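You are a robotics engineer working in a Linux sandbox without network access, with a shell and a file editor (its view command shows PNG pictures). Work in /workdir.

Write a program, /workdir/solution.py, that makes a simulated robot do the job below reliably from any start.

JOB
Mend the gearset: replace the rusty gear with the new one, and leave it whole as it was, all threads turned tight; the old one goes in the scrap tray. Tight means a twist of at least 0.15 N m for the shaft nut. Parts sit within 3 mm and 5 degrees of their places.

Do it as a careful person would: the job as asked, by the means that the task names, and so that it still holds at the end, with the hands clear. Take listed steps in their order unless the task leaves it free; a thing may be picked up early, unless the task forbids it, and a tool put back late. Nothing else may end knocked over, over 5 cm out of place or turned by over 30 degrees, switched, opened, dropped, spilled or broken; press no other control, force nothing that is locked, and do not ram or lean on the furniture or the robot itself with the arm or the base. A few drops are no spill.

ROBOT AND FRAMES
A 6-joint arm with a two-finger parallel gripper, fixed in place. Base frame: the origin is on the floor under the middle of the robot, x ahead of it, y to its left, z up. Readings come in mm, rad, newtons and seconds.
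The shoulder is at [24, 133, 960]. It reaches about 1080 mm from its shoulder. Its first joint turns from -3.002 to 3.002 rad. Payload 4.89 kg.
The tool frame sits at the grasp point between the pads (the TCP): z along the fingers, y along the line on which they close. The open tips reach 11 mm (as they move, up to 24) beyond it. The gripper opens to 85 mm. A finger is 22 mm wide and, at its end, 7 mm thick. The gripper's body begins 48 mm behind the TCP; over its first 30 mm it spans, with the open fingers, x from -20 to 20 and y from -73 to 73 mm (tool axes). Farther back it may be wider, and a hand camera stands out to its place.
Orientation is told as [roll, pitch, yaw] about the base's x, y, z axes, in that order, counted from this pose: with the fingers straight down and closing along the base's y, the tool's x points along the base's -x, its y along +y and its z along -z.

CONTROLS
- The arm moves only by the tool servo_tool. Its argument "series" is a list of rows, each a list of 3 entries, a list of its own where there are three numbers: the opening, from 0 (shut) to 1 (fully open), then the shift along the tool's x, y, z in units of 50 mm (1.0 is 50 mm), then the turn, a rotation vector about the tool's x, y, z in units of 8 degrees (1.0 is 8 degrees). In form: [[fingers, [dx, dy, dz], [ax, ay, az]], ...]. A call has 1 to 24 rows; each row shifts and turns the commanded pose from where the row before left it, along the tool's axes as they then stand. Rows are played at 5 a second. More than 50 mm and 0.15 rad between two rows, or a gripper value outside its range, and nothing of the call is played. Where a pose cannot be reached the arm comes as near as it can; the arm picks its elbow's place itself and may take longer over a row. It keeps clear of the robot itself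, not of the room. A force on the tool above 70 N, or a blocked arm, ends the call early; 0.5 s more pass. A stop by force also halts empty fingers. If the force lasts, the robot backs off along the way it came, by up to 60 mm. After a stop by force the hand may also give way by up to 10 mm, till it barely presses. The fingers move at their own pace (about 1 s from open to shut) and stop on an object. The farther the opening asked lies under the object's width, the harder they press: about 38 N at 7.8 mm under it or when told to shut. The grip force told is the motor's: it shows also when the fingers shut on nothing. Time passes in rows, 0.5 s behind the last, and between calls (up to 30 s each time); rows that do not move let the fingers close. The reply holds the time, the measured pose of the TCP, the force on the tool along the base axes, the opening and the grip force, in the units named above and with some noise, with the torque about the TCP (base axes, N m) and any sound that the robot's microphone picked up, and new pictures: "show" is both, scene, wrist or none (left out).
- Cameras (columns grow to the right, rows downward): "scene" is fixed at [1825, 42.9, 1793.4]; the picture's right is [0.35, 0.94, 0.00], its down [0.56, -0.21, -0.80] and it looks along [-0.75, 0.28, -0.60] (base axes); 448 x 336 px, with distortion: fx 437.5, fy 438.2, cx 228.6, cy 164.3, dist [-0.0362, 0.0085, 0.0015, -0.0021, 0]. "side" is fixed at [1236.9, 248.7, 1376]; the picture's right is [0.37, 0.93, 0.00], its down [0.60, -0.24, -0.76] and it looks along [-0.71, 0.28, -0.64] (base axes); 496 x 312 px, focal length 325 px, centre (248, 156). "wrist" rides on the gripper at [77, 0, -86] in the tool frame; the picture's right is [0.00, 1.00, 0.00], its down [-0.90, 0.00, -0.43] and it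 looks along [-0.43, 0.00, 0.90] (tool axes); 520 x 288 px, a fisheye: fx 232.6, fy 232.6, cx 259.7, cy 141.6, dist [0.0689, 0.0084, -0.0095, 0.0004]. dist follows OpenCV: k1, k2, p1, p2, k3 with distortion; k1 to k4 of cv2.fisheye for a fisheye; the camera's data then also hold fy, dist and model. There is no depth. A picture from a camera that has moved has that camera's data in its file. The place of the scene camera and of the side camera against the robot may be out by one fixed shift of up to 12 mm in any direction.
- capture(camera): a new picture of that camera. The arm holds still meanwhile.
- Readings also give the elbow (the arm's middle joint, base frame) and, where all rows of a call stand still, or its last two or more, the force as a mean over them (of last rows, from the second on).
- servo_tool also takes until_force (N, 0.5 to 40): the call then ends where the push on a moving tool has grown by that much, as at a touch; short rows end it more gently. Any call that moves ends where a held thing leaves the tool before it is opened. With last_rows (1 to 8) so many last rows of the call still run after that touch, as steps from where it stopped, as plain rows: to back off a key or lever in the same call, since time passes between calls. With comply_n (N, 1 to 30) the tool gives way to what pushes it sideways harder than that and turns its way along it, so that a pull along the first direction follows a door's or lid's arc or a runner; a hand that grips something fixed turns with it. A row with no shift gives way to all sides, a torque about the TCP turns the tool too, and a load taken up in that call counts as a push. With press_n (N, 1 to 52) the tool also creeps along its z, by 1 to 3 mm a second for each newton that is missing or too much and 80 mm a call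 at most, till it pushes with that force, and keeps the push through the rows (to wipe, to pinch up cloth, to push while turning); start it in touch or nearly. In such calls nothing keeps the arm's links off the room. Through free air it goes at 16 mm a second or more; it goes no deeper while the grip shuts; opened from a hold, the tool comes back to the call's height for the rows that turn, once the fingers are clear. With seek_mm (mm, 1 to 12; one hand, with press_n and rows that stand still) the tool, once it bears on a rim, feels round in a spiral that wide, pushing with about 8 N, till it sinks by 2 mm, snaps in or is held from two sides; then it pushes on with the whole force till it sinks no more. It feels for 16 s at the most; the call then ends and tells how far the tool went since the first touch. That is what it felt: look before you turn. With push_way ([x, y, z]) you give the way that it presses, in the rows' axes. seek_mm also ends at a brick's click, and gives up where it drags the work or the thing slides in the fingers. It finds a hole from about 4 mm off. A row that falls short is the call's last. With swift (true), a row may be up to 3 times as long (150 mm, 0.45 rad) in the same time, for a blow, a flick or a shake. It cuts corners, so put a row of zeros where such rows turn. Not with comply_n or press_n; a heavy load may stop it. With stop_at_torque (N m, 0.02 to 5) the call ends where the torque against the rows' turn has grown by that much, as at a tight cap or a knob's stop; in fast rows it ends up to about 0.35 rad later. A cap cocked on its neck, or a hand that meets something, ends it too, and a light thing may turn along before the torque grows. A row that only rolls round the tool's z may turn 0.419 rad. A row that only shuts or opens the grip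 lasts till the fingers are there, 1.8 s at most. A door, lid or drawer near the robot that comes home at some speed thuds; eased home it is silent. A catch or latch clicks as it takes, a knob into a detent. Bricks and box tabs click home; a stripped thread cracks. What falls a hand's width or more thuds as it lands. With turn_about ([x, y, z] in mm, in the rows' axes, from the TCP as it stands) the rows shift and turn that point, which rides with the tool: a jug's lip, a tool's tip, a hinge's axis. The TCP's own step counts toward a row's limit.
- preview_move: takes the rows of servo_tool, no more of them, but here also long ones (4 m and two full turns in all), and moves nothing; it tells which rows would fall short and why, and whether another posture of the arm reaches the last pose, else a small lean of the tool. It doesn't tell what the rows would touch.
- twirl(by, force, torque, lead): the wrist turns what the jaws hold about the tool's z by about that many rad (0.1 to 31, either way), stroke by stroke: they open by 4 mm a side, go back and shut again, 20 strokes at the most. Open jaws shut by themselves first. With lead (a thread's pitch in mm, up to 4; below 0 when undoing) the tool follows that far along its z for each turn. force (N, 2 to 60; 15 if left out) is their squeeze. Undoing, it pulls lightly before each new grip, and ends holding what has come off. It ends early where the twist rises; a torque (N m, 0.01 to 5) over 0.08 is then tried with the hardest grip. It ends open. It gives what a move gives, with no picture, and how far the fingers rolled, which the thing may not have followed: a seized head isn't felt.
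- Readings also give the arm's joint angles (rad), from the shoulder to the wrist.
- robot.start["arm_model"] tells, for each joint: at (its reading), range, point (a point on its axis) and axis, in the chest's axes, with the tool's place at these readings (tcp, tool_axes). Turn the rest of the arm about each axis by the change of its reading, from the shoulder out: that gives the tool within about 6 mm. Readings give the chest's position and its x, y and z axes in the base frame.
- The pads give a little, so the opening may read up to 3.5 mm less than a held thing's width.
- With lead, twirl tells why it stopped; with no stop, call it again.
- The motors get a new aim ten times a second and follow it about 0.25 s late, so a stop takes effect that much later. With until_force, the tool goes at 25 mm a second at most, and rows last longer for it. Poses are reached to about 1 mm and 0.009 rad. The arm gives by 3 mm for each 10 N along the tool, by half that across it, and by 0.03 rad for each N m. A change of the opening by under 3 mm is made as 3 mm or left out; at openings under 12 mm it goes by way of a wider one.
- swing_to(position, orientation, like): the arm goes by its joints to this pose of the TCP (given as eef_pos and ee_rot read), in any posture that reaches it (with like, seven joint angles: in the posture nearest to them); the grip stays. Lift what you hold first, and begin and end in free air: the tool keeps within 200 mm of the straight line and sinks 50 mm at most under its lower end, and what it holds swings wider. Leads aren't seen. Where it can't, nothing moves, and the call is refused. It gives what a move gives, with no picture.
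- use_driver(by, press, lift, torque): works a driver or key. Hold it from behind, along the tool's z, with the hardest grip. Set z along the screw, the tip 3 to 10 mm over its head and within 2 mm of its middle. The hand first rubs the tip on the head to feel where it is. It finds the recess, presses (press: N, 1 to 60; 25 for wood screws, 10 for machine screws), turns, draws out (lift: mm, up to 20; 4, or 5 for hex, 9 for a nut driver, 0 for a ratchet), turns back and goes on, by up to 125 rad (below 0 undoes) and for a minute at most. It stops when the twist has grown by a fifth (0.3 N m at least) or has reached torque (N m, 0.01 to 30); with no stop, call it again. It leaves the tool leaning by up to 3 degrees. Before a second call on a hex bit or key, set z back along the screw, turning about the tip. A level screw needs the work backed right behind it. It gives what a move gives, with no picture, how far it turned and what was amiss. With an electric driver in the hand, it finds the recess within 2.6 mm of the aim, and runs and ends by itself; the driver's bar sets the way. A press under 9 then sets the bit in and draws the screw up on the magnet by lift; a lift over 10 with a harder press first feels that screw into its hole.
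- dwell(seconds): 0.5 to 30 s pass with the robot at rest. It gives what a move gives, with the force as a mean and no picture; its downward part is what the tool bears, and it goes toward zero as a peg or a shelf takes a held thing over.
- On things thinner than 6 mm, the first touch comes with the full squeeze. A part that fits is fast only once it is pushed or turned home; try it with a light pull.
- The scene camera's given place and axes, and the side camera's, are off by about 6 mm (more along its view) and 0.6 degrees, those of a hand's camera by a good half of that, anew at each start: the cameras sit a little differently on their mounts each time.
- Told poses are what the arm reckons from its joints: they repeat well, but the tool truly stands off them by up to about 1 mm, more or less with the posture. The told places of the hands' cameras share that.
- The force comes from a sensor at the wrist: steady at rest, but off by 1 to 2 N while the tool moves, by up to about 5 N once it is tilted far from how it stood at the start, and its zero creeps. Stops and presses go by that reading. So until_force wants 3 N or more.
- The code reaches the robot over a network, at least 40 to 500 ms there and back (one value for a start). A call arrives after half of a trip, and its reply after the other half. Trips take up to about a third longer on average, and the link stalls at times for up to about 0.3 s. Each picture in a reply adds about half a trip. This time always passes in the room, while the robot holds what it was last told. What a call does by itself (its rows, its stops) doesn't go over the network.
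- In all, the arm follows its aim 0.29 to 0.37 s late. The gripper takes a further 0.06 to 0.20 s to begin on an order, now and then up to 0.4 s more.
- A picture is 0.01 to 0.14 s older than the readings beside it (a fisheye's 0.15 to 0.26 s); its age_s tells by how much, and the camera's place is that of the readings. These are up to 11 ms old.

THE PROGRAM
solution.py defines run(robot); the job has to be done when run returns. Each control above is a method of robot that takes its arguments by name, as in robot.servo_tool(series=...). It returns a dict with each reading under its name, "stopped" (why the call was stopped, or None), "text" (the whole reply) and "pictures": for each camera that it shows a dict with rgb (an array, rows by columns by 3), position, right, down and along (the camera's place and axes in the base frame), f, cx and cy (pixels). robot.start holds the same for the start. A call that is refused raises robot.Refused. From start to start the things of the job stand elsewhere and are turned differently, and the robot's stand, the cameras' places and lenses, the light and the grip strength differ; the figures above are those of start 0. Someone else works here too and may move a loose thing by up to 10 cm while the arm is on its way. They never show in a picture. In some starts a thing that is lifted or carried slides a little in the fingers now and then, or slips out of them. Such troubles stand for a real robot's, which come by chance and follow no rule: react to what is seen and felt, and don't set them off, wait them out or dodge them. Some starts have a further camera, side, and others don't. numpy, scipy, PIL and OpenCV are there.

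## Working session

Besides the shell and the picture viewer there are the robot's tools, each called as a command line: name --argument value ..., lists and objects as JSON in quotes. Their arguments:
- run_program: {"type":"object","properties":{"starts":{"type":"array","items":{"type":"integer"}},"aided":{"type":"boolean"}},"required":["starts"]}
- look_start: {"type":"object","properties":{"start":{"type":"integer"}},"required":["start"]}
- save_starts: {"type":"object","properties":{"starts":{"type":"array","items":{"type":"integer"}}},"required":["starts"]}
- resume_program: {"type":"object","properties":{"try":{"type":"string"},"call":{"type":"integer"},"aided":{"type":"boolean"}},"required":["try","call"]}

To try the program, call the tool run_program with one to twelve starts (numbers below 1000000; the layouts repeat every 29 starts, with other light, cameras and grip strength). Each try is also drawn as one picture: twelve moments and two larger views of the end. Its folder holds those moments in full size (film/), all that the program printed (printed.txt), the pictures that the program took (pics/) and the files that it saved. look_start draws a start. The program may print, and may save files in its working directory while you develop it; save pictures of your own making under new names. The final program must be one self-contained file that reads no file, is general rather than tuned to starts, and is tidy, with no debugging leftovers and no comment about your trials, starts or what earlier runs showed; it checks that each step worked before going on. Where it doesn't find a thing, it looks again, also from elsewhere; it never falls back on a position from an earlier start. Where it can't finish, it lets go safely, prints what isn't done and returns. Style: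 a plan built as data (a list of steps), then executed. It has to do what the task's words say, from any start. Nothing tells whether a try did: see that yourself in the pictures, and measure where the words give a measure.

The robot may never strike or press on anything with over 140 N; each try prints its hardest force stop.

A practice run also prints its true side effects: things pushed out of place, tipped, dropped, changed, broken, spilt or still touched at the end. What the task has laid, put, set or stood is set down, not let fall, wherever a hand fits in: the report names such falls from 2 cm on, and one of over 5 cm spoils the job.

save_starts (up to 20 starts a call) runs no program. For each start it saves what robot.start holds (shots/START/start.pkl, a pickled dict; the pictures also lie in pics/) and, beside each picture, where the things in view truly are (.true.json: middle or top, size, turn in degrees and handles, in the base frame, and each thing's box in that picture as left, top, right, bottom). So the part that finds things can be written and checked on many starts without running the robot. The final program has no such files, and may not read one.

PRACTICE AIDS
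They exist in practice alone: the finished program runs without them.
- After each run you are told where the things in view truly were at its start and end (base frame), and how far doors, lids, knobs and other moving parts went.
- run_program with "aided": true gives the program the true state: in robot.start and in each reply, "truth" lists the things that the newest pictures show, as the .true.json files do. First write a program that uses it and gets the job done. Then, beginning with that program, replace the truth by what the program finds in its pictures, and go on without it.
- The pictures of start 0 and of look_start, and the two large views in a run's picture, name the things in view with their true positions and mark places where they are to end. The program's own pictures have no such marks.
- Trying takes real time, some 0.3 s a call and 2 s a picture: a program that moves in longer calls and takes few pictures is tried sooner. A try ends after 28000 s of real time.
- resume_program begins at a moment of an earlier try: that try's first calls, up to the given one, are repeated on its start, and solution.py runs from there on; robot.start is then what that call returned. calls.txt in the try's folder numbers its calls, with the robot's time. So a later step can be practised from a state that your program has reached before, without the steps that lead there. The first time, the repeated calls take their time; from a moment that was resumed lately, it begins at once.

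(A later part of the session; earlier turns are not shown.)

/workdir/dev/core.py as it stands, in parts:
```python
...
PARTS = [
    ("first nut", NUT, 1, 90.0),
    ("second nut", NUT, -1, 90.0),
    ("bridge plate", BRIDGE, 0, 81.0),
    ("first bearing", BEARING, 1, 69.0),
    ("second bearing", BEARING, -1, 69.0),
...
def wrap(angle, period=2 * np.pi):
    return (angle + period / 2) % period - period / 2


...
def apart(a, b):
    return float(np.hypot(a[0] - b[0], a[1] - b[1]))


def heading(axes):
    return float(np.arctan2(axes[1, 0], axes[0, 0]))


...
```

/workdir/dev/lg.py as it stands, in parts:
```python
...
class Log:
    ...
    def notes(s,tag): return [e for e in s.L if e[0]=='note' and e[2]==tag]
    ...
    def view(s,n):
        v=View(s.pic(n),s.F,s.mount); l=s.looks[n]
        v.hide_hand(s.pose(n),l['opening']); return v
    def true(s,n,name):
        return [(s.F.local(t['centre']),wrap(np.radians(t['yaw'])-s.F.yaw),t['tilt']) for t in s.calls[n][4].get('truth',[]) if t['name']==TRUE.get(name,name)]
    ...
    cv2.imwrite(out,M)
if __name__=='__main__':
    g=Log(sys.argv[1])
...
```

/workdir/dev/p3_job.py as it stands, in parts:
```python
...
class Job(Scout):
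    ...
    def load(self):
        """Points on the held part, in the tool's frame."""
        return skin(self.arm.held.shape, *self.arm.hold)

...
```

run_program --starts '[131,132,133,134,135,136,137,138,139,140]'

```text
start 131: the program ran to its end; ended at 1778 s after 537 calls; force stops 0; side effects: none; picture: runs/022_start131/film.png
truly, at the start (base frame, mm): small silver gear middle [465.0, 440.0, 753.0], turned 0.0 degrees; new gear middle [263.0, 447.0, 728.0], turned -30.0 degrees; brass synchro ring middle [415.0, 440.0, 767.0], turned 0.0 degrees; large black gear middle [465.0, 440.0, 781.0], turned 0.0 degrees; small black gear middle [415.0, 440.0, 781.0], turned 0.0 degrees; ball bearing middle [415.0, 440.0, 795.0], turned 0.0 degrees; ball bearing middle [465.0, 440.0, 795.0], turned 0.0 degrees; bridge plate middle [440.0, 440.0, 805.0], turned 0.0 degrees; shaft nut middle [415.0, 440.0, 816.0], turned 0.0 degrees; shaft nut middle [465.0, 440.0, 816.0], turned 0.0 degrees; rusty gear middle [415.0, 440.0, 753.0], turned 0.0 degrees; scrap top [609.0, 359.0, 724.0], turned -25.0 degrees
truly, at the end (base frame, mm): small silver gear middle [465.0, 440.0, 753.0], turned 0.0 degrees; new gear middle [415.0, 440.0, 753.0], turned -25.0 degrees; brass synchro ring middle [415.0, 440.0, 767.0], turned 0.0 degrees; large black gear middle [465.0, 440.0, 781.0], turned -12.0 degrees; small black gear middle [415.0, 440.0, 781.0], turned 0.0 degrees; ball bearing middle [415.0, 440.0, 795.0], turned 0.0 degrees; ball bearing middle [465.0, 440.0, 795.0], turned 0.0 degrees; bridge plate middle [440.0, 441.0, 805.0], turned -1.0 degrees; shaft nut middle [415.0, 440.0, 816.0], turned -154.0 degrees; shaft nut middle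 [465.0, 440.0, 816.0], turned 148.0 degrees; rusty gear middle [609.0, 360.0, 732.0], turned 64.0 degrees; scrap top [609.0, 359.0, 724.0], turned -25.0 degrees; scrap tray middle [609.0, 359.0, 735.0], turned -25.0 degrees
The gearset is mended.

start 132: the program ran to its end; ended at 1734 s after 530 calls; force stops 0; side effects: none; picture: runs/022_start132/film.png
truly, at the start (base frame, mm): small silver gear middle [465.0, 590.0, 753.0], turned 0.0 degrees; new gear middle [225.0, 494.0, 728.0], turned 54.0 degrees; brass synchro ring middle [415.0, 590.0, 767.0], turned 0.0 degrees; large black gear middle [465.0, 590.0, 781.0], turned 0.0 degrees; small black gear middle [415.0, 590.0, 781.0], turned 0.0 degrees; ball bearing middle [415.0, 590.0, 795.0], turned 0.0 degrees; ball bearing middle [465.0, 590.0, 795.0], turned 0.0 degrees; bridge plate middle [440.0, 590.0, 805.0], turned 0.0 degrees; shaft nut middle [415.0, 590.0, 816.0], turned 0.0 degrees; shaft nut middle [465.0, 590.0, 816.0], turned 0.0 degrees; rusty gear middle [415.0, 590.0, 753.0], turned 0.0 degrees; scrap top [733.0, 559.0, 724.0], turned -17.0 degrees; gearset leaflet middle [400.0, 799.0, 853.0], turned -8.0 degrees
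truly, at the end (base frame, mm): small silver gear middle [465.0, 590.0, 753.0], turned 0.0 degrees; new gear middle [415.0, 590.0, 753.0], turned 50.0 degrees; brass synchro ring middle [415.0, 590.0, 767.0], turned 0.0 degrees; large black gear middle [465.0, 590.0, 781.0], turned -63.0 degrees; small black gear middle [415.0, 590.0, 781.0], turned 33.0 degrees; ball bearing middle [415.0, 590.0, 795.0], turned 0.0 degrees; ball bearing middle [465.0, 590.0, 795.0], turned 0.0 degrees; bridge plate middle [440.0, 590.0, 805.0], turned 0.0 degrees; shaft nut middle [415.0, 590.0, 816.0], turned -140.0 degrees; shaft nut middle [465.0, 590.0, 816.0], turned 139.0 degrees; rusty gear middle [734.0, 557.0, 732.0], turned 72.0 degrees; scrap top [733.0, 559.0, 724.0], turned -17.0 degrees; gearset leaflet middle [400.0, 799.0, 853.0], turned -8.0 degrees; scrap tray middle [733.0, 559.0, 735.0], turned -17.0 degrees
The gearset is mended.

start 133: the program ran to its end; ended at 1643 s after 531 calls; force stops 0; side effects: none; picture: runs/022_start133/film.png
truly, at the start (base frame, mm): small silver gear middle [515.0, 490.0, 753.0], turned 0.0 degrees; new gear middle [284.0, 458.0, 728.0], turned 126.0 degrees; brass synchro ring middle [465.0, 490.0, 767.0], turned 0.0 degrees; large black gear middle [515.0, 490.0, 781.0], turned 0.0 degrees; small black gear middle [465.0, 490.0, 781.0], turned 0.0 degrees; ball bearing middle [465.0, 490.0, 795.0], turned 0.0 degrees; ball bearing middle [515.0, 490.0, 795.0], turned 0.0 degrees; bridge plate middle [490.0, 490.0, 805.0], turned 0.0 degrees; shaft nut middle [465.0, 490.0, 816.0], turned 0.0 degrees; shaft nut middle [515.0, 490.0, 816.0], turned 0.0 degrees; rusty gear middle [465.0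, 490.0, 753.0], turned 0.0 degrees; scrap top [753.0, 474.0, 724.0], turned -37.0 degrees
truly, at the end (base frame, mm): small silver gear middle [515.0, 490.0, 753.0], turned 0.0 degrees; new gear middle [465.0, 490.0, 753.0], turned 138.0 degrees; brass synchro ring middle [465.0, 490.0, 767.0], turned 0.0 degrees; large black gear middle [515.0, 490.0, 781.0], turned -52.0 degrees; small black gear middle [465.0, 490.0, 781.0], turned 1.0 degrees; ball bearing middle [465.0, 490.0, 795.0], turned 0.0 degrees; ball bearing middle [515.0, 490.0, 795.0], turned 0.0 degrees; bridge plate middle [490.0, 489.0, 805.0], turned 0.0 degrees; shaft nut middle [465.0, 490.0, 816.0], turned 151.0 degrees; shaft nut middle [515.0, 490.0, 816.0], turned -158.0 degrees; rusty gear middle [754.0, 476.0, 732.0], turned 52.0 degrees; scrap top [753.0, 474.0, 724.0], turned -37.0 degrees; gearset leaflet middle [551.0, 703.0, 853.0], turned 6.0 degrees; scrap tray middle [753.0, 474.0, 735.0], turned -37.0 degrees
The gearset is mended.

start 134: the program ran to its end; ended at 1788 s after 519 calls; force stops 0; side effects: none; picture: runs/022_start134/film.png
truly, at the start (base frame, mm): small silver gear middle [515.0, 590.0, 753.0], turned 0.0 degrees; new gear middle [270.0, 568.0, 728.0], turned 47.0 degrees; brass synchro ring middle [465.0, 590.0, 767.0], turned 0.0 degrees; large black gear middle [515.0, 590.0, 781.0], turned 0.0 degrees; small black gear middle [465.0, 590.0, 781.0], turned 0.0 degrees; ball bearing middle [465.0, 590.0, 795.0], turned 0.0 degrees; ball bearing middle [515.0, 590.0, 795.0], turned 0.0 degrees; bridge plate middle [490.0, 590.0, 805.0], turned 0.0 degrees; shaft nut middle [465.0, 590.0, 816.0], turned 0.0 degrees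; shaft nut middle [515.0, 590.0, 816.0], turned 0.0 degrees; rusty gear middle [465.0, 590.0, 753.0], turned 0.0 degrees; scrap top [785.0, 617.0, 724.0], turned 30.0 degrees
truly, at the end (base frame, mm): small silver gear middle [515.0, 590.0, 753.0], turned 0.0 degrees; new gear middle [465.0, 590.0, 753.0], turned 62.0 degrees; brass synchro ring middle [465.0, 590.0, 767.0], turned 0.0 degrees; large black gear middle [515.0, 590.0, 781.0], turned -38.0 degrees; small black gear middle [465.0, 590.0, 781.0], turned -50.0 degrees; ball bearing middle [465.0, 590.0, 795.0], turned 0.0 degrees; ball bearing middle [515.0, 590.0, 795.0], turned 0.0 degrees; bridge plate middle [490.0, 590.0, 805.0], turned 0.0 degrees; shaft nut middle [465.0, 590.0, 816.0], turned -178.0 degrees; shaft nut middle [515.0, 590.0, 816.0], turned -163.0 degrees; rusty gear middle [787.0, 616.0, 732.0], turned 120.0 degrees; scrap top [785.0, 617.0, 724.0], turned 30.0 degrees; gearset leaflet middle [418.0, 813.0, 853.0], turned -1.0 degrees; scrap tray middle [785.0, 617.0, 735.0], turned 30.0 degrees
The gearset is mended.

start 135: the program ran to its end; ended at 1721 s after 527 calls; force stops 0; side effects: none; picture: runs/022_start135/film.png
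truly, at the start (base frame, mm): small silver gear middle [817.0, 88.0, 753.0], turned -45.0 degrees; new gear middle [649.0, 43.0, 728.0], turned -91.0 degrees; brass synchro ring middle [781.0, 124.0, 767.0], turned -45.0 degrees; large black gear middle [817.0, 88.0, 781.0], turned -45.0 degrees; small black gear middle [781.0, 124.0, 781.0], turned -45.0 degrees; ball bearing middle [781.0, 124.0, 795.0], turned -45.0 degrees; ball bearing middle [817.0, 88.0, 795.0], turned -45.0 degrees; bridge plate middle [799.0, 106.0, 805.0], turned -45.0 degrees; shaft nut middle [781.0, 124.0, 816.0], turned -45.0 degrees; shaft nut middle [817.0, 88.0, 816.0], turned -45.0 degrees; rusty gear middle [781.0, 124.0, 753.0], turned -45.0 degrees; scrap top [896.0, -70.0, 724.0], turned -6.0 degrees
truly, at the end (base frame, mm): small silver gear middle [817.0, 88.0, 753.0], turned -45.0 degrees; new gear middle [781.0, 124.0, 753.0], turned -95.0 degrees; brass synchro ring middle [781.0, 124.0, 767.0], turned -15.0 degrees; large black gear middle [817.0, 88.0, 781.0], turned 6.0 degrees; small black gear middle [782.0, 124.0, 781.0], turned -45.0 degrees; ball bearing middle [782.0, 124.0, 795.0], turned -52.0 degrees; ball bearing middle [817.0, 88.0, 795.0], turned -45.0 degrees; bridge plate middle [799.0, 106.0, 805.0], turned -46.0 degrees; shaft nut middle [781.0, 124.0, 816.0], turned 166.0 degrees; shaft nut middle [817.0, 88.0, 816.0], turned 158.0 degrees; rusty gear middle [899.0, -72.0, 732.0], turned 83.0 degrees; scrap top [896.0, -70.0, 724.0], turned -6.0 degrees; scrap tray middle [896.0, -70.0, 735.0], turned -6.0 degrees; gearset leaflet middle [996.0, 282.0, 853.0], turned -44.0 degrees
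The gearset is mended.

start 136: the program ran to its end; ended at 1951 s after 552 calls; force stops 0; side effects: none; picture: runs/022_start136/film.png
truly, at the start (base frame, mm): small silver gear middle [565.0, 490.0, 753.0], turned 0.0 degrees; new gear middle [301.0, 535.0, 728.0], turned 80.0 degrees; brass synchro ring middle [515.0, 490.0, 767.0], turned 0.0 degrees; large black gear middle [565.0, 490.0, 781.0], turned 0.0 degrees; small black gear middle [515.0, 490.0, 781.0], turned 0.0 degrees; ball bearing middle [515.0, 490.0, 795.0], turned 0.0 degrees; ball bearing middle [565.0, 490.0, 795.0], turned 0.0 degrees; bridge plate middle [540.0, 490.0, 805.0], turned 0.0 degrees; shaft nut middle [515.0, 490.0, 816.0], turned 0.0 degrees; shaft nut middle [565.0, 490.0, 816.0], turned 0.0 degrees; rusty gear middle [515.0, 490.0, 753.0], turned 0.0 degrees; scrap top [831.0, 525.0, 724.0], turned 23.0 degrees
truly, at the end (base frame, mm): small silver gear middle [565.0, 490.0, 753.0], turned 0.0 degrees; new gear middle [515.0, 490.0, 753.0], turned 76.0 degrees; brass synchro ring middle [515.0, 490.0, 767.0], turned -5.0 degrees; large black gear middle [565.0, 490.0, 781.0], turned -26.0 degrees; small black gear middle [515.0, 490.0, 781.0], turned 0.0 degrees; ball bearing middle [515.0, 490.0, 795.0], turned 0.0 degrees; ball bearing middle [565.0, 490.0, 795.0], turned 0.0 degrees; bridge plate middle [540.0, 490.0, 805.0], turned -1.0 degrees; shaft nut middle [515.0, 490.0, 816.0], turned -30.0 degrees; shaft nut middle [565.0, 490.0, 816.0], turned -166.0 degrees; rusty gear middle [833.0, 525.0, 732.0], turned 112.0 degrees; scrap top [831.0, 525.0, 724.0], turned 23.0 degrees; scrap tray middle [831.0, 525.0, 735.0],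 turned 23.0 degrees; gearset leaflet middle [593.0, 780.0, 853.0], turned 9.0 degrees
Trouble: the bridge plate left the fingers.
The gearset is mended.

start 137: the program ran to its end; ended at 1578 s after 520 calls; force stops 0; side effects: none; picture: runs/022_start137/film.png
truly, at the start (base frame, mm): small silver gear middle [565.0, 490.0, 753.0], turned 0.0 degrees; new gear middle [306.0, 493.0, 728.0], turned -173.0 degrees; brass synchro ring middle [515.0, 490.0, 767.0], turned 0.0 degrees; large black gear middle [565.0, 490.0, 781.0], turned 0.0 degrees; small black gear middle [515.0, 490.0, 781.0], turned 0.0 degrees; ball bearing middle [515.0, 490.0, 795.0], turned 0.0 degrees; ball bearing middle [565.0, 490.0, 795.0], turned 0.0 degrees; bridge plate middle [540.0, 490.0, 805.0], turned 0.0 degrees; shaft nut middle [515.0, 490.0, 816.0], turned 0.0 degrees; shaft nut middle [565.0, 490.0, 816.0], turned 0.0 degrees; rusty gear middle [515.0, 490.0, 753.0], turned 0.0 degrees; scrap top [739.0, 551.0, 724.0], turned -22.0 degrees
truly, at the end (base frame, mm): small silver gear middle [565.0, 490.0, 753.0], turned 0.0 degrees; new gear middle [515.0, 490.0, 753.0], turned -174.0 degrees; brass synchro ring middle [515.0, 490.0, 767.0], turned 15.0 degrees; large black gear middle [565.0, 490.0, 781.0], turned 52.0 degrees; small black gear middle [515.0, 490.0, 781.0], turned -15.0 degrees; ball bearing middle [515.0, 490.0, 795.0], turned 0.0 degrees; ball bearing middle [565.0, 490.0, 795.0], turned 0.0 degrees; bridge plate middle [539.0, 490.0, 805.0], turned 0.0 degrees; shaft nut middle [515.0, 490.0, 816.0], turned -158.0 degrees; shaft nut middle [565.0, 490.0, 816.0], turned -168.0 degrees; rusty gear middle [739.0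, 548.0, 732.0], turned 68.0 degrees; scrap top [739.0, 551.0, 724.0], turned -22.0 degrees; scrap tray middle [739.0, 551.0, 735.0], turned -22.0 degrees; gearset leaflet middle [563.0, 783.0, 853.0], turned -11.0 degrees
The gearset is mended.

start 138: the program ran to its end; ended at 1741 s after 555 calls; force stops 0; side effects: none; picture: runs/022_start138/film.png
truly, at the start (base frame, mm): new gear middle [104.0, 690.0, 728.0], turned -136.0 degrees; brass synchro ring middle [365.0, 640.0, 767.0], turned 0.0 degrees; large black gear middle [415.0, 640.0, 781.0], turned 0.0 degrees; small black gear middle [365.0, 640.0, 781.0], turned 0.0 degrees; ball bearing middle [365.0, 640.0, 795.0], turned 0.0 degrees; ball bearing middle [415.0, 640.0, 795.0], turned 0.0 degrees; bridge plate middle [390.0, 640.0, 805.0], turned 0.0 degrees; shaft nut middle [365.0, 640.0, 816.0], turned 0.0 degrees; shaft nut middle [415.0, 640.0, 816.0], turned 0.0 degrees; rusty gear middle [365.0, 640.0, 753.0], turned 0.0 degrees; scrap top [573.0, 744.0, 724.0], turned -20.0 degrees
truly, at the end (base frame, mm): new gear middle [364.0, 640.0, 753.0], turned -136.0 degrees; brass synchro ring middle [365.0, 640.0, 767.0], turned 0.0 degrees; large black gear middle [415.0, 640.0, 781.0], turned 0.0 degrees; small black gear middle [365.0, 640.0, 781.0], turned 1.0 degrees; ball bearing middle [365.0, 640.0, 795.0], turned 1.0 degrees; ball bearing middle [415.0, 640.0, 795.0], turned -2.0 degrees; bridge plate middle [390.0, 641.0, 805.0], turned 0.0 degrees; shaft nut middle [365.0, 640.0, 816.0], turned -149.0 degrees; shaft nut middle [415.0, 640.0, 816.0], turned -170.0 degrees; rusty gear middle [574.0, 740.0, 732.0], turned 68.0 degrees; scrap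 top [573.0, 744.0, 724.0], turned -20.0 degrees; scrap tray middle [573.0, 744.0, 735.0], turned -20.0 degrees
Trouble: the fingers did not get hold of the second bearing.
The gearset is mended.

start 139: the program ran to its end; ended at 1762 s after 560 calls; force stops 0; side effects: none; picture: runs/022_start139/film.png
truly, at the start (base frame, mm): small silver gear middle [415.0, 540.0, 753.0], turned 0.0 degrees; new gear middle [147.0, 524.0, 728.0], turned -53.0 degrees; brass synchro ring middle [365.0, 540.0, 767.0], turned 0.0 degrees; large black gear middle [415.0, 540.0, 781.0], turned 0.0 degrees; small black gear middle [365.0, 540.0, 781.0], turned 0.0 degrees; ball bearing middle [365.0, 540.0, 795.0], turned 0.0 degrees; ball bearing middle [415.0, 540.0, 795.0], turned 0.0 degrees; bridge plate middle [390.0, 540.0, 805.0], turned 0.0 degrees; shaft nut middle [365.0, 540.0, 816.0], turned 0.0 degrees; shaft nut middle [415.0, 540.0, 816.0], turned 0.0 degrees; rusty gear middle [365.0, 540.0, 753.0], turned 0.0 degrees; scrap top [625.0, 452.0, 724.0], turned -26.0 degrees; gearset leaflet middle [382.0, 732.0, 853.0], turned -2.0 degrees
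truly, at the end (base frame, mm): small silver gear middle [415.0, 540.0, 753.0], turned 0.0 degrees; new gear middle [365.0, 540.0, 753.0], turned -50.0 degrees; brass synchro ring middle [365.0, 540.0, 767.0], turned 0.0 degrees; large black gear middle [415.0, 540.0, 781.0], turned -64.0 degrees; small black gear middle [365.0, 540.0, 781.0], turned 50.0 degrees; ball bearing middle [365.0, 540.0, 795.0], turned 0.0 degrees; ball bearing middle [415.0, 540.0, 795.0], turned -15.0 degrees; bridge plate middle [389.0, 540.0, 805.0], turned 0.0 degrees; shaft nut middle [365.0, 540.0, 816.0], turned -129.0 degrees; shaft nut middle [415.0, 540.0, 816.0], turned 148.0 degrees; rusty gear middle [626.0, 452.0, 732.0], turned 64.0 degrees; scrap top [625.0, 452.0, 724.0], turned -26.0 degrees; gearset leaflet middle [382.0, 732.0, 853.0], turned -2.0 degrees; scrap tray middle [625.0, 452.0, 735.0], turned -26.0 degrees
The gearset is mended.

start 140: the program ran to its end; ended at 1941 s after 654 calls; force stops 0; side effects: none; picture: runs/022_start140/film.png
truly, at the start (base frame, mm): small silver gear middle [817.0, 18.0, 753.0], turned -45.0 degrees; new gear middle [632.0, 65.0, 728.0], turned 51.0 degrees; brass synchro ring middle [781.0, 53.0, 767.0], turned -45.0 degrees; large black gear middle [817.0, 18.0, 781.0], turned -45.0 degrees; small black gear middle [781.0, 53.0, 781.0], turned -45.0 degrees; ball bearing middle [781.0, 53.0, 795.0], turned -45.0 degrees; ball bearing middle [817.0, 18.0, 795.0], turned -45.0 degrees; bridge plate middle [799.0, 35.0, 805.0], turned -45.0 degrees; shaft nut middle [781.0, 53.0, 816.0], turned -45.0 degrees; shaft nut middle [817.0, 18.0, 816.0], turned -45.0 degrees; rusty gear middle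 [781.0, 53.0, 753.0], turned -45.0 degrees; scrap top [1013.0, -96.0, 724.0], turned -55.0 degrees
truly, at the end (base frame, mm): small silver gear middle [817.0, 18.0, 753.0], turned -45.0 degrees; new gear middle [782.0, 53.0, 753.0], turned 54.0 degrees; brass synchro ring middle [781.0, 53.0, 767.0], turned -45.0 degrees; large black gear middle [816.0, 17.0, 781.0], turned -110.0 degrees; small black gear middle [781.0, 53.0, 781.0], turned 147.0 degrees; ball bearing middle [782.0, 53.0, 795.0], turned -45.0 degrees; ball bearing middle [817.0, 18.0, 795.0], turned -45.0 degrees; bridge plate middle [800.0, 36.0, 805.0], turned -45.0 degrees; shaft nut middle [781.0, 53.0, 816.0], turned 109.0 degrees; shaft nut middle [817.0, 18.0, 816.0], turned 161.0 degrees; rusty gear middle [1016.0, -96.0, 732.0], turned 34.0 degrees; scrap top [1013.0, -96.0, 724.0], turned -55.0 degrees; scrap tray middle [1013.0, -96.0, 735.0], turned -55.0 degrees
Trouble: the small black gear left the fingers.
Trouble: the fingers did not get hold of the small black gear.
The gearset is mended.
```

View /workdir/runs/022_start140/film.png

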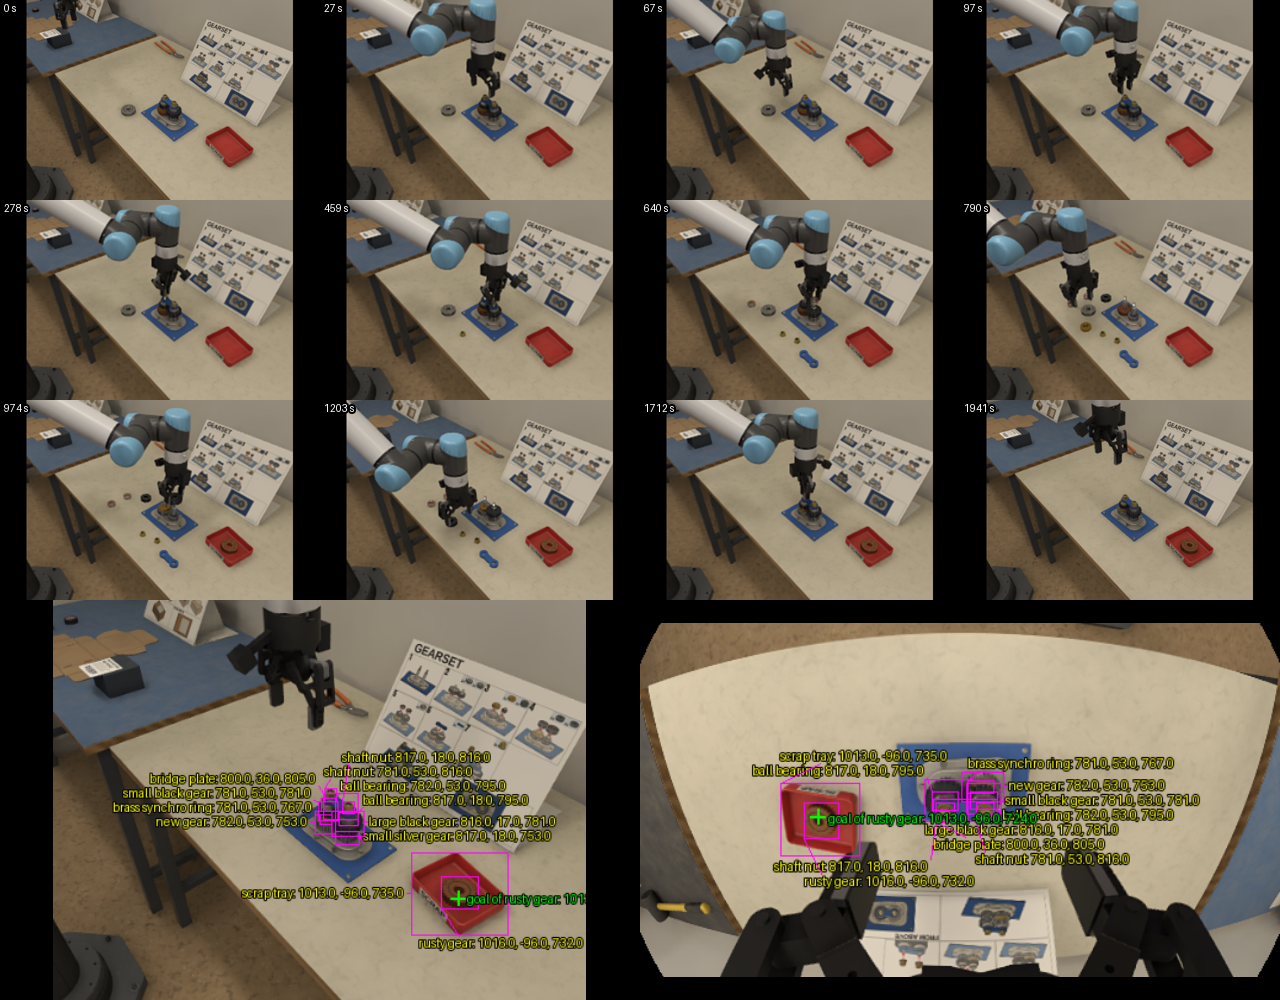

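```bash
cd /workdir/runs/022_start138 && ls | head; ls pics | wc -l; head -30 calls.txt | cut -c1-220
```

```text
calls.txt
film
film.png
pics
printed.txt
solution.py
116
1 1.2 s servo_tool
2 2.6 s servo_tool
3 7.5 s servo_tool
4 7.6 s capture
5 8.3 s capture
6 8.6 s preview_move
7 10.8 s servo_tool
8 12.4 s servo_tool
9 12.5 s capture
10 12.8 s preview_move
11 14.6 s servo_tool
12 14.7 s capture
13 15.0 s preview_move
14 17.2 s servo_tool
15 17.3 s capture
16 17.6 s preview_move
17 21.4 s servo_tool
18 21.6 s capture
19 21.8 s preview_move
20 23.6 s servo_tool
21 23.7 s capture
22 24.0 s preview_move
23 27.8 s servo_tool
24 28.0 s capture
25 32.8 s servo_tool
26 35.8 s servo_tool
27 37.2 s servo_tool
28 38.6 s servo_tool
29 40.2 s servo_tool
30 41.1 s preview_move
```

```bash
cd /workdir/dev && python3 - <<'P'
from lg import *
import glob
for d in sorted(glob.glob('/workdir/runs/020_*')):
    g=Log(d); out=[]
    for name in ('large black gear','small black gear','synchro ring','first bearing','second bearing'):
        dn=[e for e in g.notes('down') if e[3]['name']==name]; gr=[e for e in g.notes('grasp') if e[3]['name']==name]; lo=[e for e in g.notes('located') if e[3]['name']==name]
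        if len(dn)==1 and len(gr)==2:
            out.append('%s (%d,%d) %d/%d/%d'%(name[:7],*dn[0][3]['pose']['place'][:2],np.degrees(dn[0][3]['pose']['yaw']),np.degrees(heading(lo[-1][3]['axes'])),np.degrees(gr[-1][3]['pose']['yaw'])))
    print(d[-3:],' | '.join(out))
P
```

```text
106 large b (-337,-76) 0/1/1 | small b (-242,-43) 0/0/49 | synchro (-202,41) 0/0/0 | first b (-151,-28) 0/0/44 | second  (-260,-128) 0/0/75
110 large b (-356,-127) 0/0/64 | small b (-253,-110) 0/0/49 | synchro (-341,-32) 0/0/15 | first b (70,-120) 0/0/-45 | second  (-152,-48) 0/0/0
111 large b (-304,-82) 0/0/52 | small b (-156,11) 0/-2/-2 | synchro (-68,-157) 0/0/-45 | first b (-224,-127) 0/0/-29
112 large b (-268,-47) 0/0/51 | small b (-216,-130) 0/-4/12 | synchro (-313,-129) 0/0/-29 | first b (-127,-130) 0/0/0 | second  (-168,-64) 0/0/0
113 small b (197,-129) 0/-2/-2 | synchro (-156,-20) 0/0/-15 | first b (-129,-114) 0/0/45 | second  (152,-61) 0/0/0
114 large b (-161,-40) 0/0/12 | small b (208,-113) 0/-1/-1 | synchro (-253,-78) 0/0/0 | first b (128,-129) 0/0/-45 | second  (-185,-127) 0/0/45
115 large b (-300,-129) 0/1/1 | small b (-235,-58) 0/0/0 | synchro (-155,37) 0/0/0 | first b (-187,-127) 0/0/-44 | second  (-154,-46) 0/0/0
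116 large b (-309,-127) 0/0/64 | small b (-207,-137) 0/0/33 | synchro (-156,6) 0/0/-15 | first b (-127,-127) 0/0/59 | second  (188,-102) 0/0/29
117 large b (278,-127) 0/0/0 | small b (-168,-56) 0/2/51 | synchro (-255,-20) 0/0/0 | first b (-128,-128) 0/0/0 | second  (187,-127) 0/0/29
118 large b (-243,-127) 0/0/52 | synchro (247,-69) 0/0/0 | first b (-128,-130) 0/0/-45 | second  (187,-129) 0/0/-45
119 large b (-212,-38) 0/0/51 | small b (209,-128) 0/0/15 | synchro (-272,-114) 0/0/0 | first b (128,-127) 0/0/0 | second  (-190,-127) 0/0/0
120 large b (-315,-128) 0/0/64 | small b (-242,-62) 0/1/1 | synchro (-155,31) 0/0/0 | first b (-189,-127) 0/0/0 | second  (-158,-51) 0/0/44
```

run_program --starts '[141,142,143,144,145,146,147,148,149]'

```text
start 141: the program ran to its end; ended at 1969 s after 565 calls; force stops 0; side effects: none; picture: runs/023_start141/film.png
truly, at the start (base frame, mm): small silver gear middle [565.0, 540.0, 753.0], turned 0.0 degrees; new gear middle [347.0, 560.0, 728.0], turned 105.0 degrees; brass synchro ring middle [515.0, 540.0, 767.0], turned 0.0 degrees; large black gear middle [565.0, 540.0, 781.0], turned 0.0 degrees; small black gear middle [515.0, 540.0, 781.0], turned 0.0 degrees; ball bearing middle [515.0, 540.0, 795.0], turned 0.0 degrees; ball bearing middle [565.0, 540.0, 795.0], turned 0.0 degrees; bridge plate middle [540.0, 540.0, 805.0], turned 0.0 degrees; shaft nut middle [515.0, 540.0, 816.0], turned 0.0 degrees; shaft nut middle [565.0, 540.0, 816.0], turned 0.0 degrees; rusty gear middle [515.0, 540.0, 753.0], turned 0.0 degrees; scrap top [833.0, 468.0, 724.0], turned 15.0 degrees
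truly, at the end (base frame, mm): small silver gear middle [565.0, 540.0, 753.0], turned 0.0 degrees; new gear middle [515.0, 540.0, 753.0], turned 100.0 degrees; brass synchro ring middle [515.0, 540.0, 767.0], turned 1.0 degrees; large black gear middle [565.0, 540.0, 781.0], turned 12.0 degrees; small black gear middle [515.0, 540.0, 781.0], turned -50.0 degrees; ball bearing middle [515.0, 540.0, 795.0], turned 0.0 degrees; ball bearing middle [565.0, 540.0, 795.0], turned 0.0 degrees; bridge plate middle [539.0, 540.0, 805.0], turned 0.0 degrees; shaft nut middle [515.0, 540.0, 816.0], turned -151.0 degrees; shaft nut middle [565.0, 540.0, 816.0], turned 172.0 degrees; rusty gear middle [833.0, 465.0, 732.0], turned 104.0 degrees; scrap top [833.0, 468.0, 724.0], turned 15.0 degrees; scrap tray middle [833.0, 468.0, 735.0], turned 15.0 degrees
Trouble: the fingers did not get hold of the synchro ring.
The gearset is mended.

start 142: the program ran to its end; ended at 1671 s after 562 calls; force stops 0; side effects: none; picture: runs/023_start142/film.png
truly, at the start (base frame, mm): small silver gear middle [490.0, -465.0, 753.0], turned -90.0 degrees; new gear middle [601.0, -172.0, 728.0], turned -73.0 degrees; brass synchro ring middle [490.0, -415.0, 767.0], turned -90.0 degrees; large black gear middle [490.0, -465.0, 781.0], turned -90.0 degrees; small black gear middle [490.0, -415.0, 781.0], turned -90.0 degrees; ball bearing middle [490.0, -415.0, 795.0], turned -90.0 degrees; ball bearing middle [490.0, -465.0, 795.0], turned -90.0 degrees; bridge plate middle [490.0, -440.0, 805.0], turned -90.0 degrees; shaft nut middle [490.0, -415.0, 816.0], turned -90.0 degrees; shaft nut middle [490.0, -465.0, 816.0], turned -90.0 degrees; rusty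 gear middle [490.0, -415.0, 753.0], turned -90.0 degrees; scrap top [460.0, -747.0, 724.0], turned -114.0 degrees; gearset leaflet middle [688.0, -497.0, 853.0], turned -96.0 degrees
truly, at the end (base frame, mm): small silver gear middle [490.0, -465.0, 753.0], turned -90.0 degrees; new gear middle [490.0, -415.0, 753.0], turned -53.0 degrees; brass synchro ring middle [490.0, -415.0, 767.0], turned -90.0 degrees; large black gear middle [490.0, -465.0, 781.0], turned -117.0 degrees; small black gear middle [490.0, -415.0, 781.0], turned -90.0 degrees; ball bearing middle [490.0, -415.0, 795.0], turned -90.0 degrees; ball bearing middle [490.0, -465.0, 795.0], turned -90.0 degrees; bridge plate middle [489.0, -440.0, 805.0], turned -90.0 degrees; shaft nut middle [490.0, -415.0, 816.0], turned 120.0 degrees; shaft nut middle [490.0, -465.0, 816.0], turned 115.0 degrees; rusty gear middle [460.0, -750.0, 732.0], turned -26.0 degrees; scrap top [460.0, -747.0, 724.0], turned -114.0 degrees; gearset leaflet middle [688.0, -497.0, 853.0], turned -96.0 degrees; scrap tray middle [460.0, -747.0, 735.0], turned -114.0 degrees
Trouble: the fingers did not get hold of the large black gear.
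The gearset is mended.

start 143: the program ran to its end; ended at 1671 s after 546 calls; force stops 0; side effects: none; picture: runs/023_start143/film.png
truly, at the start (base frame, mm): small silver gear middle [465.0, 640.0, 753.0], turned 0.0 degrees; new gear middle [259.0, 699.0, 728.0], turned 83.0 degrees; brass synchro ring middle [415.0, 640.0, 767.0], turned 0.0 degrees; large black gear middle [465.0, 640.0, 781.0], turned 0.0 degrees; small black gear middle [415.0, 640.0, 781.0], turned 0.0 degrees; ball bearing middle [415.0, 640.0, 795.0], turned 0.0 degrees; ball bearing middle [465.0, 640.0, 795.0], turned 0.0 degrees; bridge plate middle [440.0, 640.0, 805.0], turned 0.0 degrees; shaft nut middle [415.0, 640.0, 816.0], turned 0.0 degrees; shaft nut middle [465.0, 640.0, 816.0], turned 0.0 degrees; rusty gear middle [415.0, 640.0, 753.0], turned 0.0 degrees; scrap top [628.0, 652.0, 724.0], turned 17.0 degrees
truly, at the end (base frame, mm): small silver gear middle [465.0, 640.0, 753.0], turned 0.0 degrees; new gear middle [415.0, 640.0, 753.0], turned 113.0 degrees; brass synchro ring middle [415.0, 640.0, 767.0], turned 1.0 degrees; large black gear middle [465.0, 640.0, 781.0], turned 0.0 degrees; small black gear middle [415.0, 640.0, 781.0], turned 0.0 degrees; ball bearing middle [415.0, 640.0, 795.0], turned 0.0 degrees; ball bearing middle [465.0, 640.0, 795.0], turned 60.0 degrees; bridge plate middle [439.0, 641.0, 805.0], turned 0.0 degrees; shaft nut middle [415.0, 640.0, 816.0], turned -146.0 degrees; shaft nut middle [465.0, 640.0, 816.0], turned 172.0 degrees; rusty gear middle [628.0, 651.0, 732.0], turned 108.0 degrees; scrap top [628.0, 652.0, 724.0], turned 17.0 degrees; scrap tray middle [628.0, 652.0, 735.0], turned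 17.0 degrees; gearset leaflet middle [540.0, 881.0, 853.0], turned -7.0 degrees
The gearset is mended.

start 144: the program ran to its end; ended at 1920 s after 550 calls; force stops 0; side effects: none; picture: runs/023_start144/film.png
truly, at the start (base frame, mm): small silver gear middle [615.0, 590.0, 753.0], turned 0.0 degrees; new gear middle [593.0, 687.0, 728.0], turned 2.0 degrees; brass synchro ring middle [565.0, 590.0, 767.0], turned 0.0 degrees; large black gear middle [615.0, 590.0, 781.0], turned 0.0 degrees; small black gear middle [565.0, 590.0, 781.0], turned 0.0 degrees; ball bearing middle [565.0, 590.0, 795.0], turned 0.0 degrees; ball bearing middle [615.0, 590.0, 795.0], turned 0.0 degrees; bridge plate middle [590.0, 590.0, 805.0], turned 0.0 degrees; shaft nut middle [565.0, 590.0, 816.0], turned 0.0 degrees; shaft nut middle [615.0, 590.0, 816.0], turned 0.0 degrees; rusty gear middle [565.0, 590.0, 753.0], turned 0.0 degrees; scrap top [842.0, 504.0, 724.0], turned 7.0 degrees
truly, at the end (base frame, mm): small silver gear middle [615.0, 590.0, 753.0], turned 0.0 degrees; new gear middle [565.0, 590.0, 753.0], turned 0.0 degrees; brass synchro ring middle [565.0, 590.0, 767.0], turned 30.0 degrees; large black gear middle [615.0, 590.0, 781.0], turned -52.0 degrees; small black gear middle [565.0, 590.0, 781.0], turned 33.0 degrees; ball bearing middle [565.0, 590.0, 795.0], turned 6.0 degrees; ball bearing middle [615.0, 591.0, 795.0], turned 6.0 degrees; bridge plate middle [590.0, 591.0, 805.0], turned 0.0 degrees; shaft nut middle [565.0, 590.0, 816.0], turned -152.0 degrees; shaft nut middle [615.0, 590.0, 816.0], turned -158.0 degrees; rusty gear middle [846.0, 507.0, 732.0], turned 96.0 degrees; scrap top [843.0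, 504.0, 724.0], turned 7.0 degrees; scrap tray middle [843.0, 504.0, 735.0], turned 7.0 degrees
Trouble: the first bearing left the fingers.
The gearset is mended.

start 145: the program ran to its end; ended at 1689 s after 560 calls; force stops 0; side effects: none; picture: runs/023_start145/film.png
truly, at the start (base frame, mm): small silver gear middle [565.0, 490.0, 753.0], turned 0.0 degrees; new gear middle [301.0, 440.0, 728.0], turned 82.0 degrees; brass synchro ring middle [515.0, 490.0, 767.0], turned 0.0 degrees; large black gear middle [565.0, 490.0, 781.0], turned 0.0 degrees; small black gear middle [515.0, 490.0, 781.0], turned 0.0 degrees; ball bearing middle [515.0, 490.0, 795.0], turned 0.0 degrees; ball bearing middle [565.0, 490.0, 795.0], turned 0.0 degrees; bridge plate middle [540.0, 490.0, 805.0], turned 0.0 degrees; shaft nut middle [515.0, 490.0, 816.0], turned 0.0 degrees; shaft nut middle [565.0, 490.0, 816.0], turned 0.0 degrees; rusty gear middle [515.0, 490.0, 753.0], turned 0.0 degrees; scrap top [833.0, 472.0, 724.0], turned -38.0 degrees
truly, at the end (base frame, mm): small silver gear middle [565.0, 490.0, 753.0], turned 0.0 degrees; new gear middle [515.0, 490.0, 753.0], turned 86.0 degrees; brass synchro ring middle [515.0, 490.0, 767.0], turned -5.0 degrees; large black gear middle [565.0, 490.0, 781.0], turned -79.0 degrees; small black gear middle [515.0, 490.0, 781.0], turned 0.0 degrees; ball bearing middle [515.0, 490.0, 795.0], turned 0.0 degrees; ball bearing middle [565.0, 490.0, 795.0], turned 0.0 degrees; bridge plate middle [540.0, 490.0, 805.0], turned 0.0 degrees; shaft nut middle [515.0, 490.0, 816.0], turned -115.0 degrees; shaft nut middle [565.0, 490.0, 816.0], turned 147.0 degrees; rusty gear middle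 [831.0, 469.0, 732.0], turned 52.0 degrees; scrap top [833.0, 472.0, 724.0], turned -38.0 degrees; scrap tray middle [833.0, 472.0, 735.0], turned -38.0 degrees
The gearset is mended.

start 146: the program ran to its end; ended at 1800 s after 567 calls; force stops 0; side effects: none; picture: runs/023_start146/film.png
truly, at the start (base frame, mm): small silver gear middle [515.0, 440.0, 753.0], turned 0.0 degrees; new gear middle [165.0, 347.0, 728.0], turned -66.0 degrees; brass synchro ring middle [465.0, 440.0, 767.0], turned 0.0 degrees; large black gear middle [515.0, 440.0, 781.0], turned 0.0 degrees; small black gear middle [465.0, 440.0, 781.0], turned 0.0 degrees; ball bearing middle [465.0, 440.0, 795.0], turned 0.0 degrees; ball bearing middle [515.0, 440.0, 795.0], turned 0.0 degrees; bridge plate middle [490.0, 440.0, 805.0], turned 0.0 degrees; shaft nut middle [465.0, 440.0, 816.0], turned 0.0 degrees; shaft nut middle [515.0, 440.0, 816.0], turned 0.0 degrees; rusty gear middle [465.0, 440.0, 753.0], turned 0.0 degrees; scrap top [731.0, 449.0, 724.0], turned -8.0 degrees
truly, at the end (base frame, mm): small silver gear middle [515.0, 440.0, 753.0], turned 0.0 degrees; new gear middle [465.0, 440.0, 753.0], turned -62.0 degrees; brass synchro ring middle [465.0, 440.0, 767.0], turned 0.0 degrees; large black gear middle [515.0, 440.0, 781.0], turned -37.0 degrees; small black gear middle [465.0, 440.0, 781.0], turned -78.0 degrees; ball bearing middle [465.0, 440.0, 795.0], turned 0.0 degrees; ball bearing middle [515.0, 440.0, 795.0], turned 0.0 degrees; bridge plate middle [490.0, 441.0, 805.0], turned 0.0 degrees; shaft nut middle [465.0, 440.0, 816.0], turned -148.0 degrees; shaft nut middle [515.0, 440.0, 816.0], turned -156.0 degrees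; rusty gear middle [734.0, 449.0, 732.0], turned 84.0 degrees; scrap top [731.0, 449.0, 724.0], turned -8.0 degrees; scrap tray middle [731.0, 449.0, 735.0], turned -8.0 degrees; gearset leaflet middle [537.0, 701.0, 853.0], turned 17.0 degrees
Trouble: the fingers did not get hold of the small black gear.
The gearset is mended.

start 147: the program ran to its end; ended at 1757 s after 533 calls; force stops 0; side effects: none; picture: runs/023_start147/film.png
truly, at the start (base frame, mm): small silver gear middle [711.0, 53.0, 753.0], turned -45.0 degrees; new gear middle [630.0, 264.0, 728.0], turned 122.0 degrees; brass synchro ring middle [675.0, 88.0, 767.0], turned -45.0 degrees; large black gear middle [711.0, 53.0, 781.0], turned -45.0 degrees; small black gear middle [675.0, 88.0, 781.0], turned -45.0 degrees; ball bearing middle [675.0, 88.0, 795.0], turned -45.0 degrees; ball bearing middle [711.0, 53.0, 795.0], turned -45.0 degrees; bridge plate middle [693.0, 71.0, 805.0], turned -45.0 degrees; shaft nut middle [675.0, 88.0, 816.0], turned -45.0 degrees; shaft nut middle [711.0, 53.0, 816.0], turned -45.0 degrees; rusty gear middle [675.0, 88.0, 753.0], turned -45.0 degrees; scrap top [852.0, -33.0, 724.0], turned -35.0 degrees
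truly, at the end (base frame, mm): small silver gear middle [711.0, 53.0, 753.0], turned -45.0 degrees; new gear middle [675.0, 88.0, 753.0], turned 167.0 degrees; brass synchro ring middle [675.0, 88.0, 767.0], turned -45.0 degrees; large black gear middle [710.0, 53.0, 781.0], turned 8.0 degrees; small black gear middle [676.0, 88.0, 781.0], turned -45.0 degrees; ball bearing middle [676.0, 88.0, 795.0], turned -45.0 degrees; ball bearing middle [711.0, 53.0, 795.0], turned -45.0 degrees; bridge plate middle [694.0, 70.0, 805.0], turned -45.0 degrees; shaft nut middle [675.0, 88.0, 816.0], turned 159.0 degrees; shaft nut middle [711.0, 53.0, 816.0], turned 113.0 degrees; rusty gear middle [854.0, -36.0, 732.0], turned 55.0 degrees; scrap top [852.0, -33.0, 724.0], turned -35.0 degrees; scrap tray middle [852.0, -33.0, 735.0], turned -35.0 degrees
The gearset is mended.

start 148: the program ran to its end; ended at 1775 s after 585 calls; force stops 0; side effects: none; picture: runs/023_start148/film.png
truly, at the start (base frame, mm): small silver gear middle [415.0, 540.0, 753.0], turned 0.0 degrees; new gear middle [261.0, 569.0, 728.0], turned 163.0 degrees; brass synchro ring middle [365.0, 540.0, 767.0], turned 0.0 degrees; large black gear middle [415.0, 540.0, 781.0], turned 0.0 degrees; small black gear middle [365.0, 540.0, 781.0], turned 0.0 degrees; ball bearing middle [365.0, 540.0, 795.0], turned 0.0 degrees; ball bearing middle [415.0, 540.0, 795.0], turned 0.0 degrees; bridge plate middle [390.0, 540.0, 805.0], turned 0.0 degrees; shaft nut middle [365.0, 540.0, 816.0], turned 0.0 degrees; shaft nut middle [415.0, 540.0, 816.0], turned 0.0 degrees; rusty gear middle [365.0, 540.0, 753.0], turned 0.0 degrees; scrap top [610.0, 551.0, 724.0],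 turned 13.0 degrees
truly, at the end (base frame, mm): small silver gear middle [415.0, 540.0, 753.0], turned 0.0 degrees; new gear middle [365.0, 540.0, 753.0], turned 101.0 degrees; brass synchro ring middle [365.0, 540.0, 767.0], turned -1.0 degrees; large black gear middle [415.0, 540.0, 781.0], turned -34.0 degrees; small black gear middle [365.0, 540.0, 781.0], turned -6.0 degrees; ball bearing middle [365.0, 540.0, 795.0], turned 0.0 degrees; ball bearing middle [415.0, 540.0, 795.0], turned 0.0 degrees; bridge plate middle [391.0, 539.0, 805.0], turned 0.0 degrees; shaft nut middle [365.0, 540.0, 816.0], turned 111.0 degrees; shaft nut middle [415.0, 540.0, 816.0], turned 135.0 degrees; rusty gear middle [611.0, 549.0, 732.0], turned 104.0 degrees; scrap top [610.0, 551.0, 724.0], turned 13.0 degrees; scrap tray middle [610.0, 551.0, 735.0], turned 13.0 degrees; gearset leaflet middle [378.0, 796.0, 853.0], turned -10.0 degrees
Trouble: the fingers did not get hold of the bridge plate.
The gearset is mended.

start 149: the program ran to its end; ended at 1929 s after 620 calls; force stops 0; side effects: none; picture: runs/023_start149/film.png
truly, at the start (base frame, mm): small silver gear middle [740.0, -215.0, 753.0], turned -90.0 degrees; new gear middle [766.0, 82.0, 728.0], turned 139.0 degrees; brass synchro ring middle [740.0, -165.0, 767.0], turned -90.0 degrees; large black gear middle [740.0, -215.0, 781.0], turned -90.0 degrees; small black gear middle [740.0, -165.0, 781.0], turned -90.0 degrees; ball bearing middle [740.0, -165.0, 795.0], turned -90.0 degrees; ball bearing middle [740.0, -215.0, 795.0], turned -90.0 degrees; bridge plate middle [740.0, -190.0, 805.0], turned -90.0 degrees; shaft nut middle [740.0, -165.0, 816.0], turned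 -90.0 degrees; shaft nut middle [740.0, -215.0, 816.0], turned -90.0 degrees; rusty gear middle [740.0, -165.0, 753.0], turned -90.0 degrees; scrap top [649.0, -438.0, 724.0], turned -97.0 degrees; scrap tray middle [649.0, -438.0, 735.0], turned -97.0 degrees
truly, at the end (base frame, mm): small silver gear middle [740.0, -215.0, 753.0], turned -90.0 degrees; new gear middle [740.0, -165.0, 753.0], turned -153.0 degrees; brass synchro ring middle [740.0, -165.0, 767.0], turned -90.0 degrees; large black gear middle [740.0, -215.0, 781.0], turned -92.0 degrees; small black gear middle [740.0, -165.0, 781.0], turned -145.0 degrees; ball bearing middle [740.0, -165.0, 795.0], turned -85.0 degrees; ball bearing middle [740.0, -215.0, 795.0], turned -107.0 degrees; bridge plate middle [741.0, -190.0, 805.0], turned -90.0 degrees; shaft nut middle [740.0, -165.0, 816.0], turned 130.0 degrees; shaft nut middle [740.0, -215.0, 816.0], turned 103.0 degrees; rusty gear middle [650.0, -441.0, 732.0], turned -6.0 degrees; scrap top [649.0, -438.0, 724.0], turned -97.0 degrees; scrap tray middle [649.0, -438.0, 735.0], turned -97.0 degrees
Trouble: the bridge plate left the fingers.
Trouble: the fingers did not get hold of the small black gear.
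The gearset is mended.
```

```bash
cd /workdir/dev && cat > teeth.py <<'P'
from lg import *
import glob
SH={n:s for n,s,*_ in PARTS}
data=[]
for d in sorted(glob.glob('/workdir/runs/02[01]_*')+glob.glob('/workdir/runs/019_*')):
    try: g=Log(d)
    except Exception as e: continue
    ns=sorted(g.looks)
    for e in g.L:
        if e[0]!='note' or e[2] not in('inspect','glance') or SH[e[3]['name']].kind!='gear' or 'rusty' in e[3]['name']: continue
        c,ax,q=e[3]['seen']; name=e[3]['name']
        if abs(ax[2,2])<0.9999 or abs(c[2]-8)>0.1: continue
        use=[n for n in ns if n<=e[1]][-3 if e[2]=='inspect' else -1:]
        tr=[t for n in use for t in g.true(n,name) if apart(t[0],c)<4]
        if not tr: continue
        data.append((d[-12:],e[2],name,[g.view(n) for n in use],c,tr[-1][1],q,tr[-1][2]))
pickle.dump(data,open('/tmp/teeth.pkl','wb')); print(len(data))
P
python3 teeth.py; cat > teeth2.py <<'P'
from lg import *
SH={n:s for n,s,*_ in PARTS}
data=pickle.load(open('/tmp/teeth.pkl','rb'))
def report(f):
    for name in ('small black gear','large black gear','new gear'):
        for kind in ('inspect','glance'):
            er=np.array([np.degrees(wrap(f(v,SH[n],c)-y,2*np.pi/SH[n].fold)) for d,k,n,v,c,y,q,t in data if n==name and k==kind])
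            print(name,kind,len(er),'rms %.1f'%np.sqrt((er**2).mean()),'>2.5: %d'%(abs(er)>2.5).sum(),np.sort(abs(er))[-6:])
if __name__=='__main__':
    report(tooth_angle)
    for name in ('small black gear','large black gear','new gear'):
        q=np.array([q for d,k,n,v,c,y,q,t in data if n==name and k=='glance']); print(name,'glance q',np.sort(q)[:8].round(2)*100)
P
python3 teeth2.py; ls /workdir/runs/023_start146/pics | sed -n 1,6p
```

```text
221
small black gear inspect 13 rms 4.2 >2.5: 8 [4.  4.1 4.7 5.2 7.5 7.9]
small black gear glance 57 rms 1.7 >2.5: 8 [2.7 2.8 3.1 3.2 3.2 3.9]
large black gear inspect 11 rms 3.5 >2.5: 4 [2.3 2.4 4.  5.8 5.8 6.1]
large black gear glance 61 rms 0.7 >2.5: 1 [1.1 1.2 1.3 1.6 1.9 2.9]
new gear inspect 48 rms 0.6 >2.5: 0 [1.2 1.2 1.2 1.5 1.6 1.7]
new gear glance 31 rms 1.6 >2.5: 2 [0.9 1.  1.2 1.7 6.1 6.2]
small black gear glance q [36. 36. 37. 37. 37. 37. 37. 37.]
large black gear glance q [28. 29. 29. 30. 30. 30. 30. 31.]
new gear glance q [27. 28. 29. 30. 31. 31. 33. 33.]
000_scene.json
000_scene.png
000_side.json
000_side.png
000_wrist.json
000_wrist.png
```

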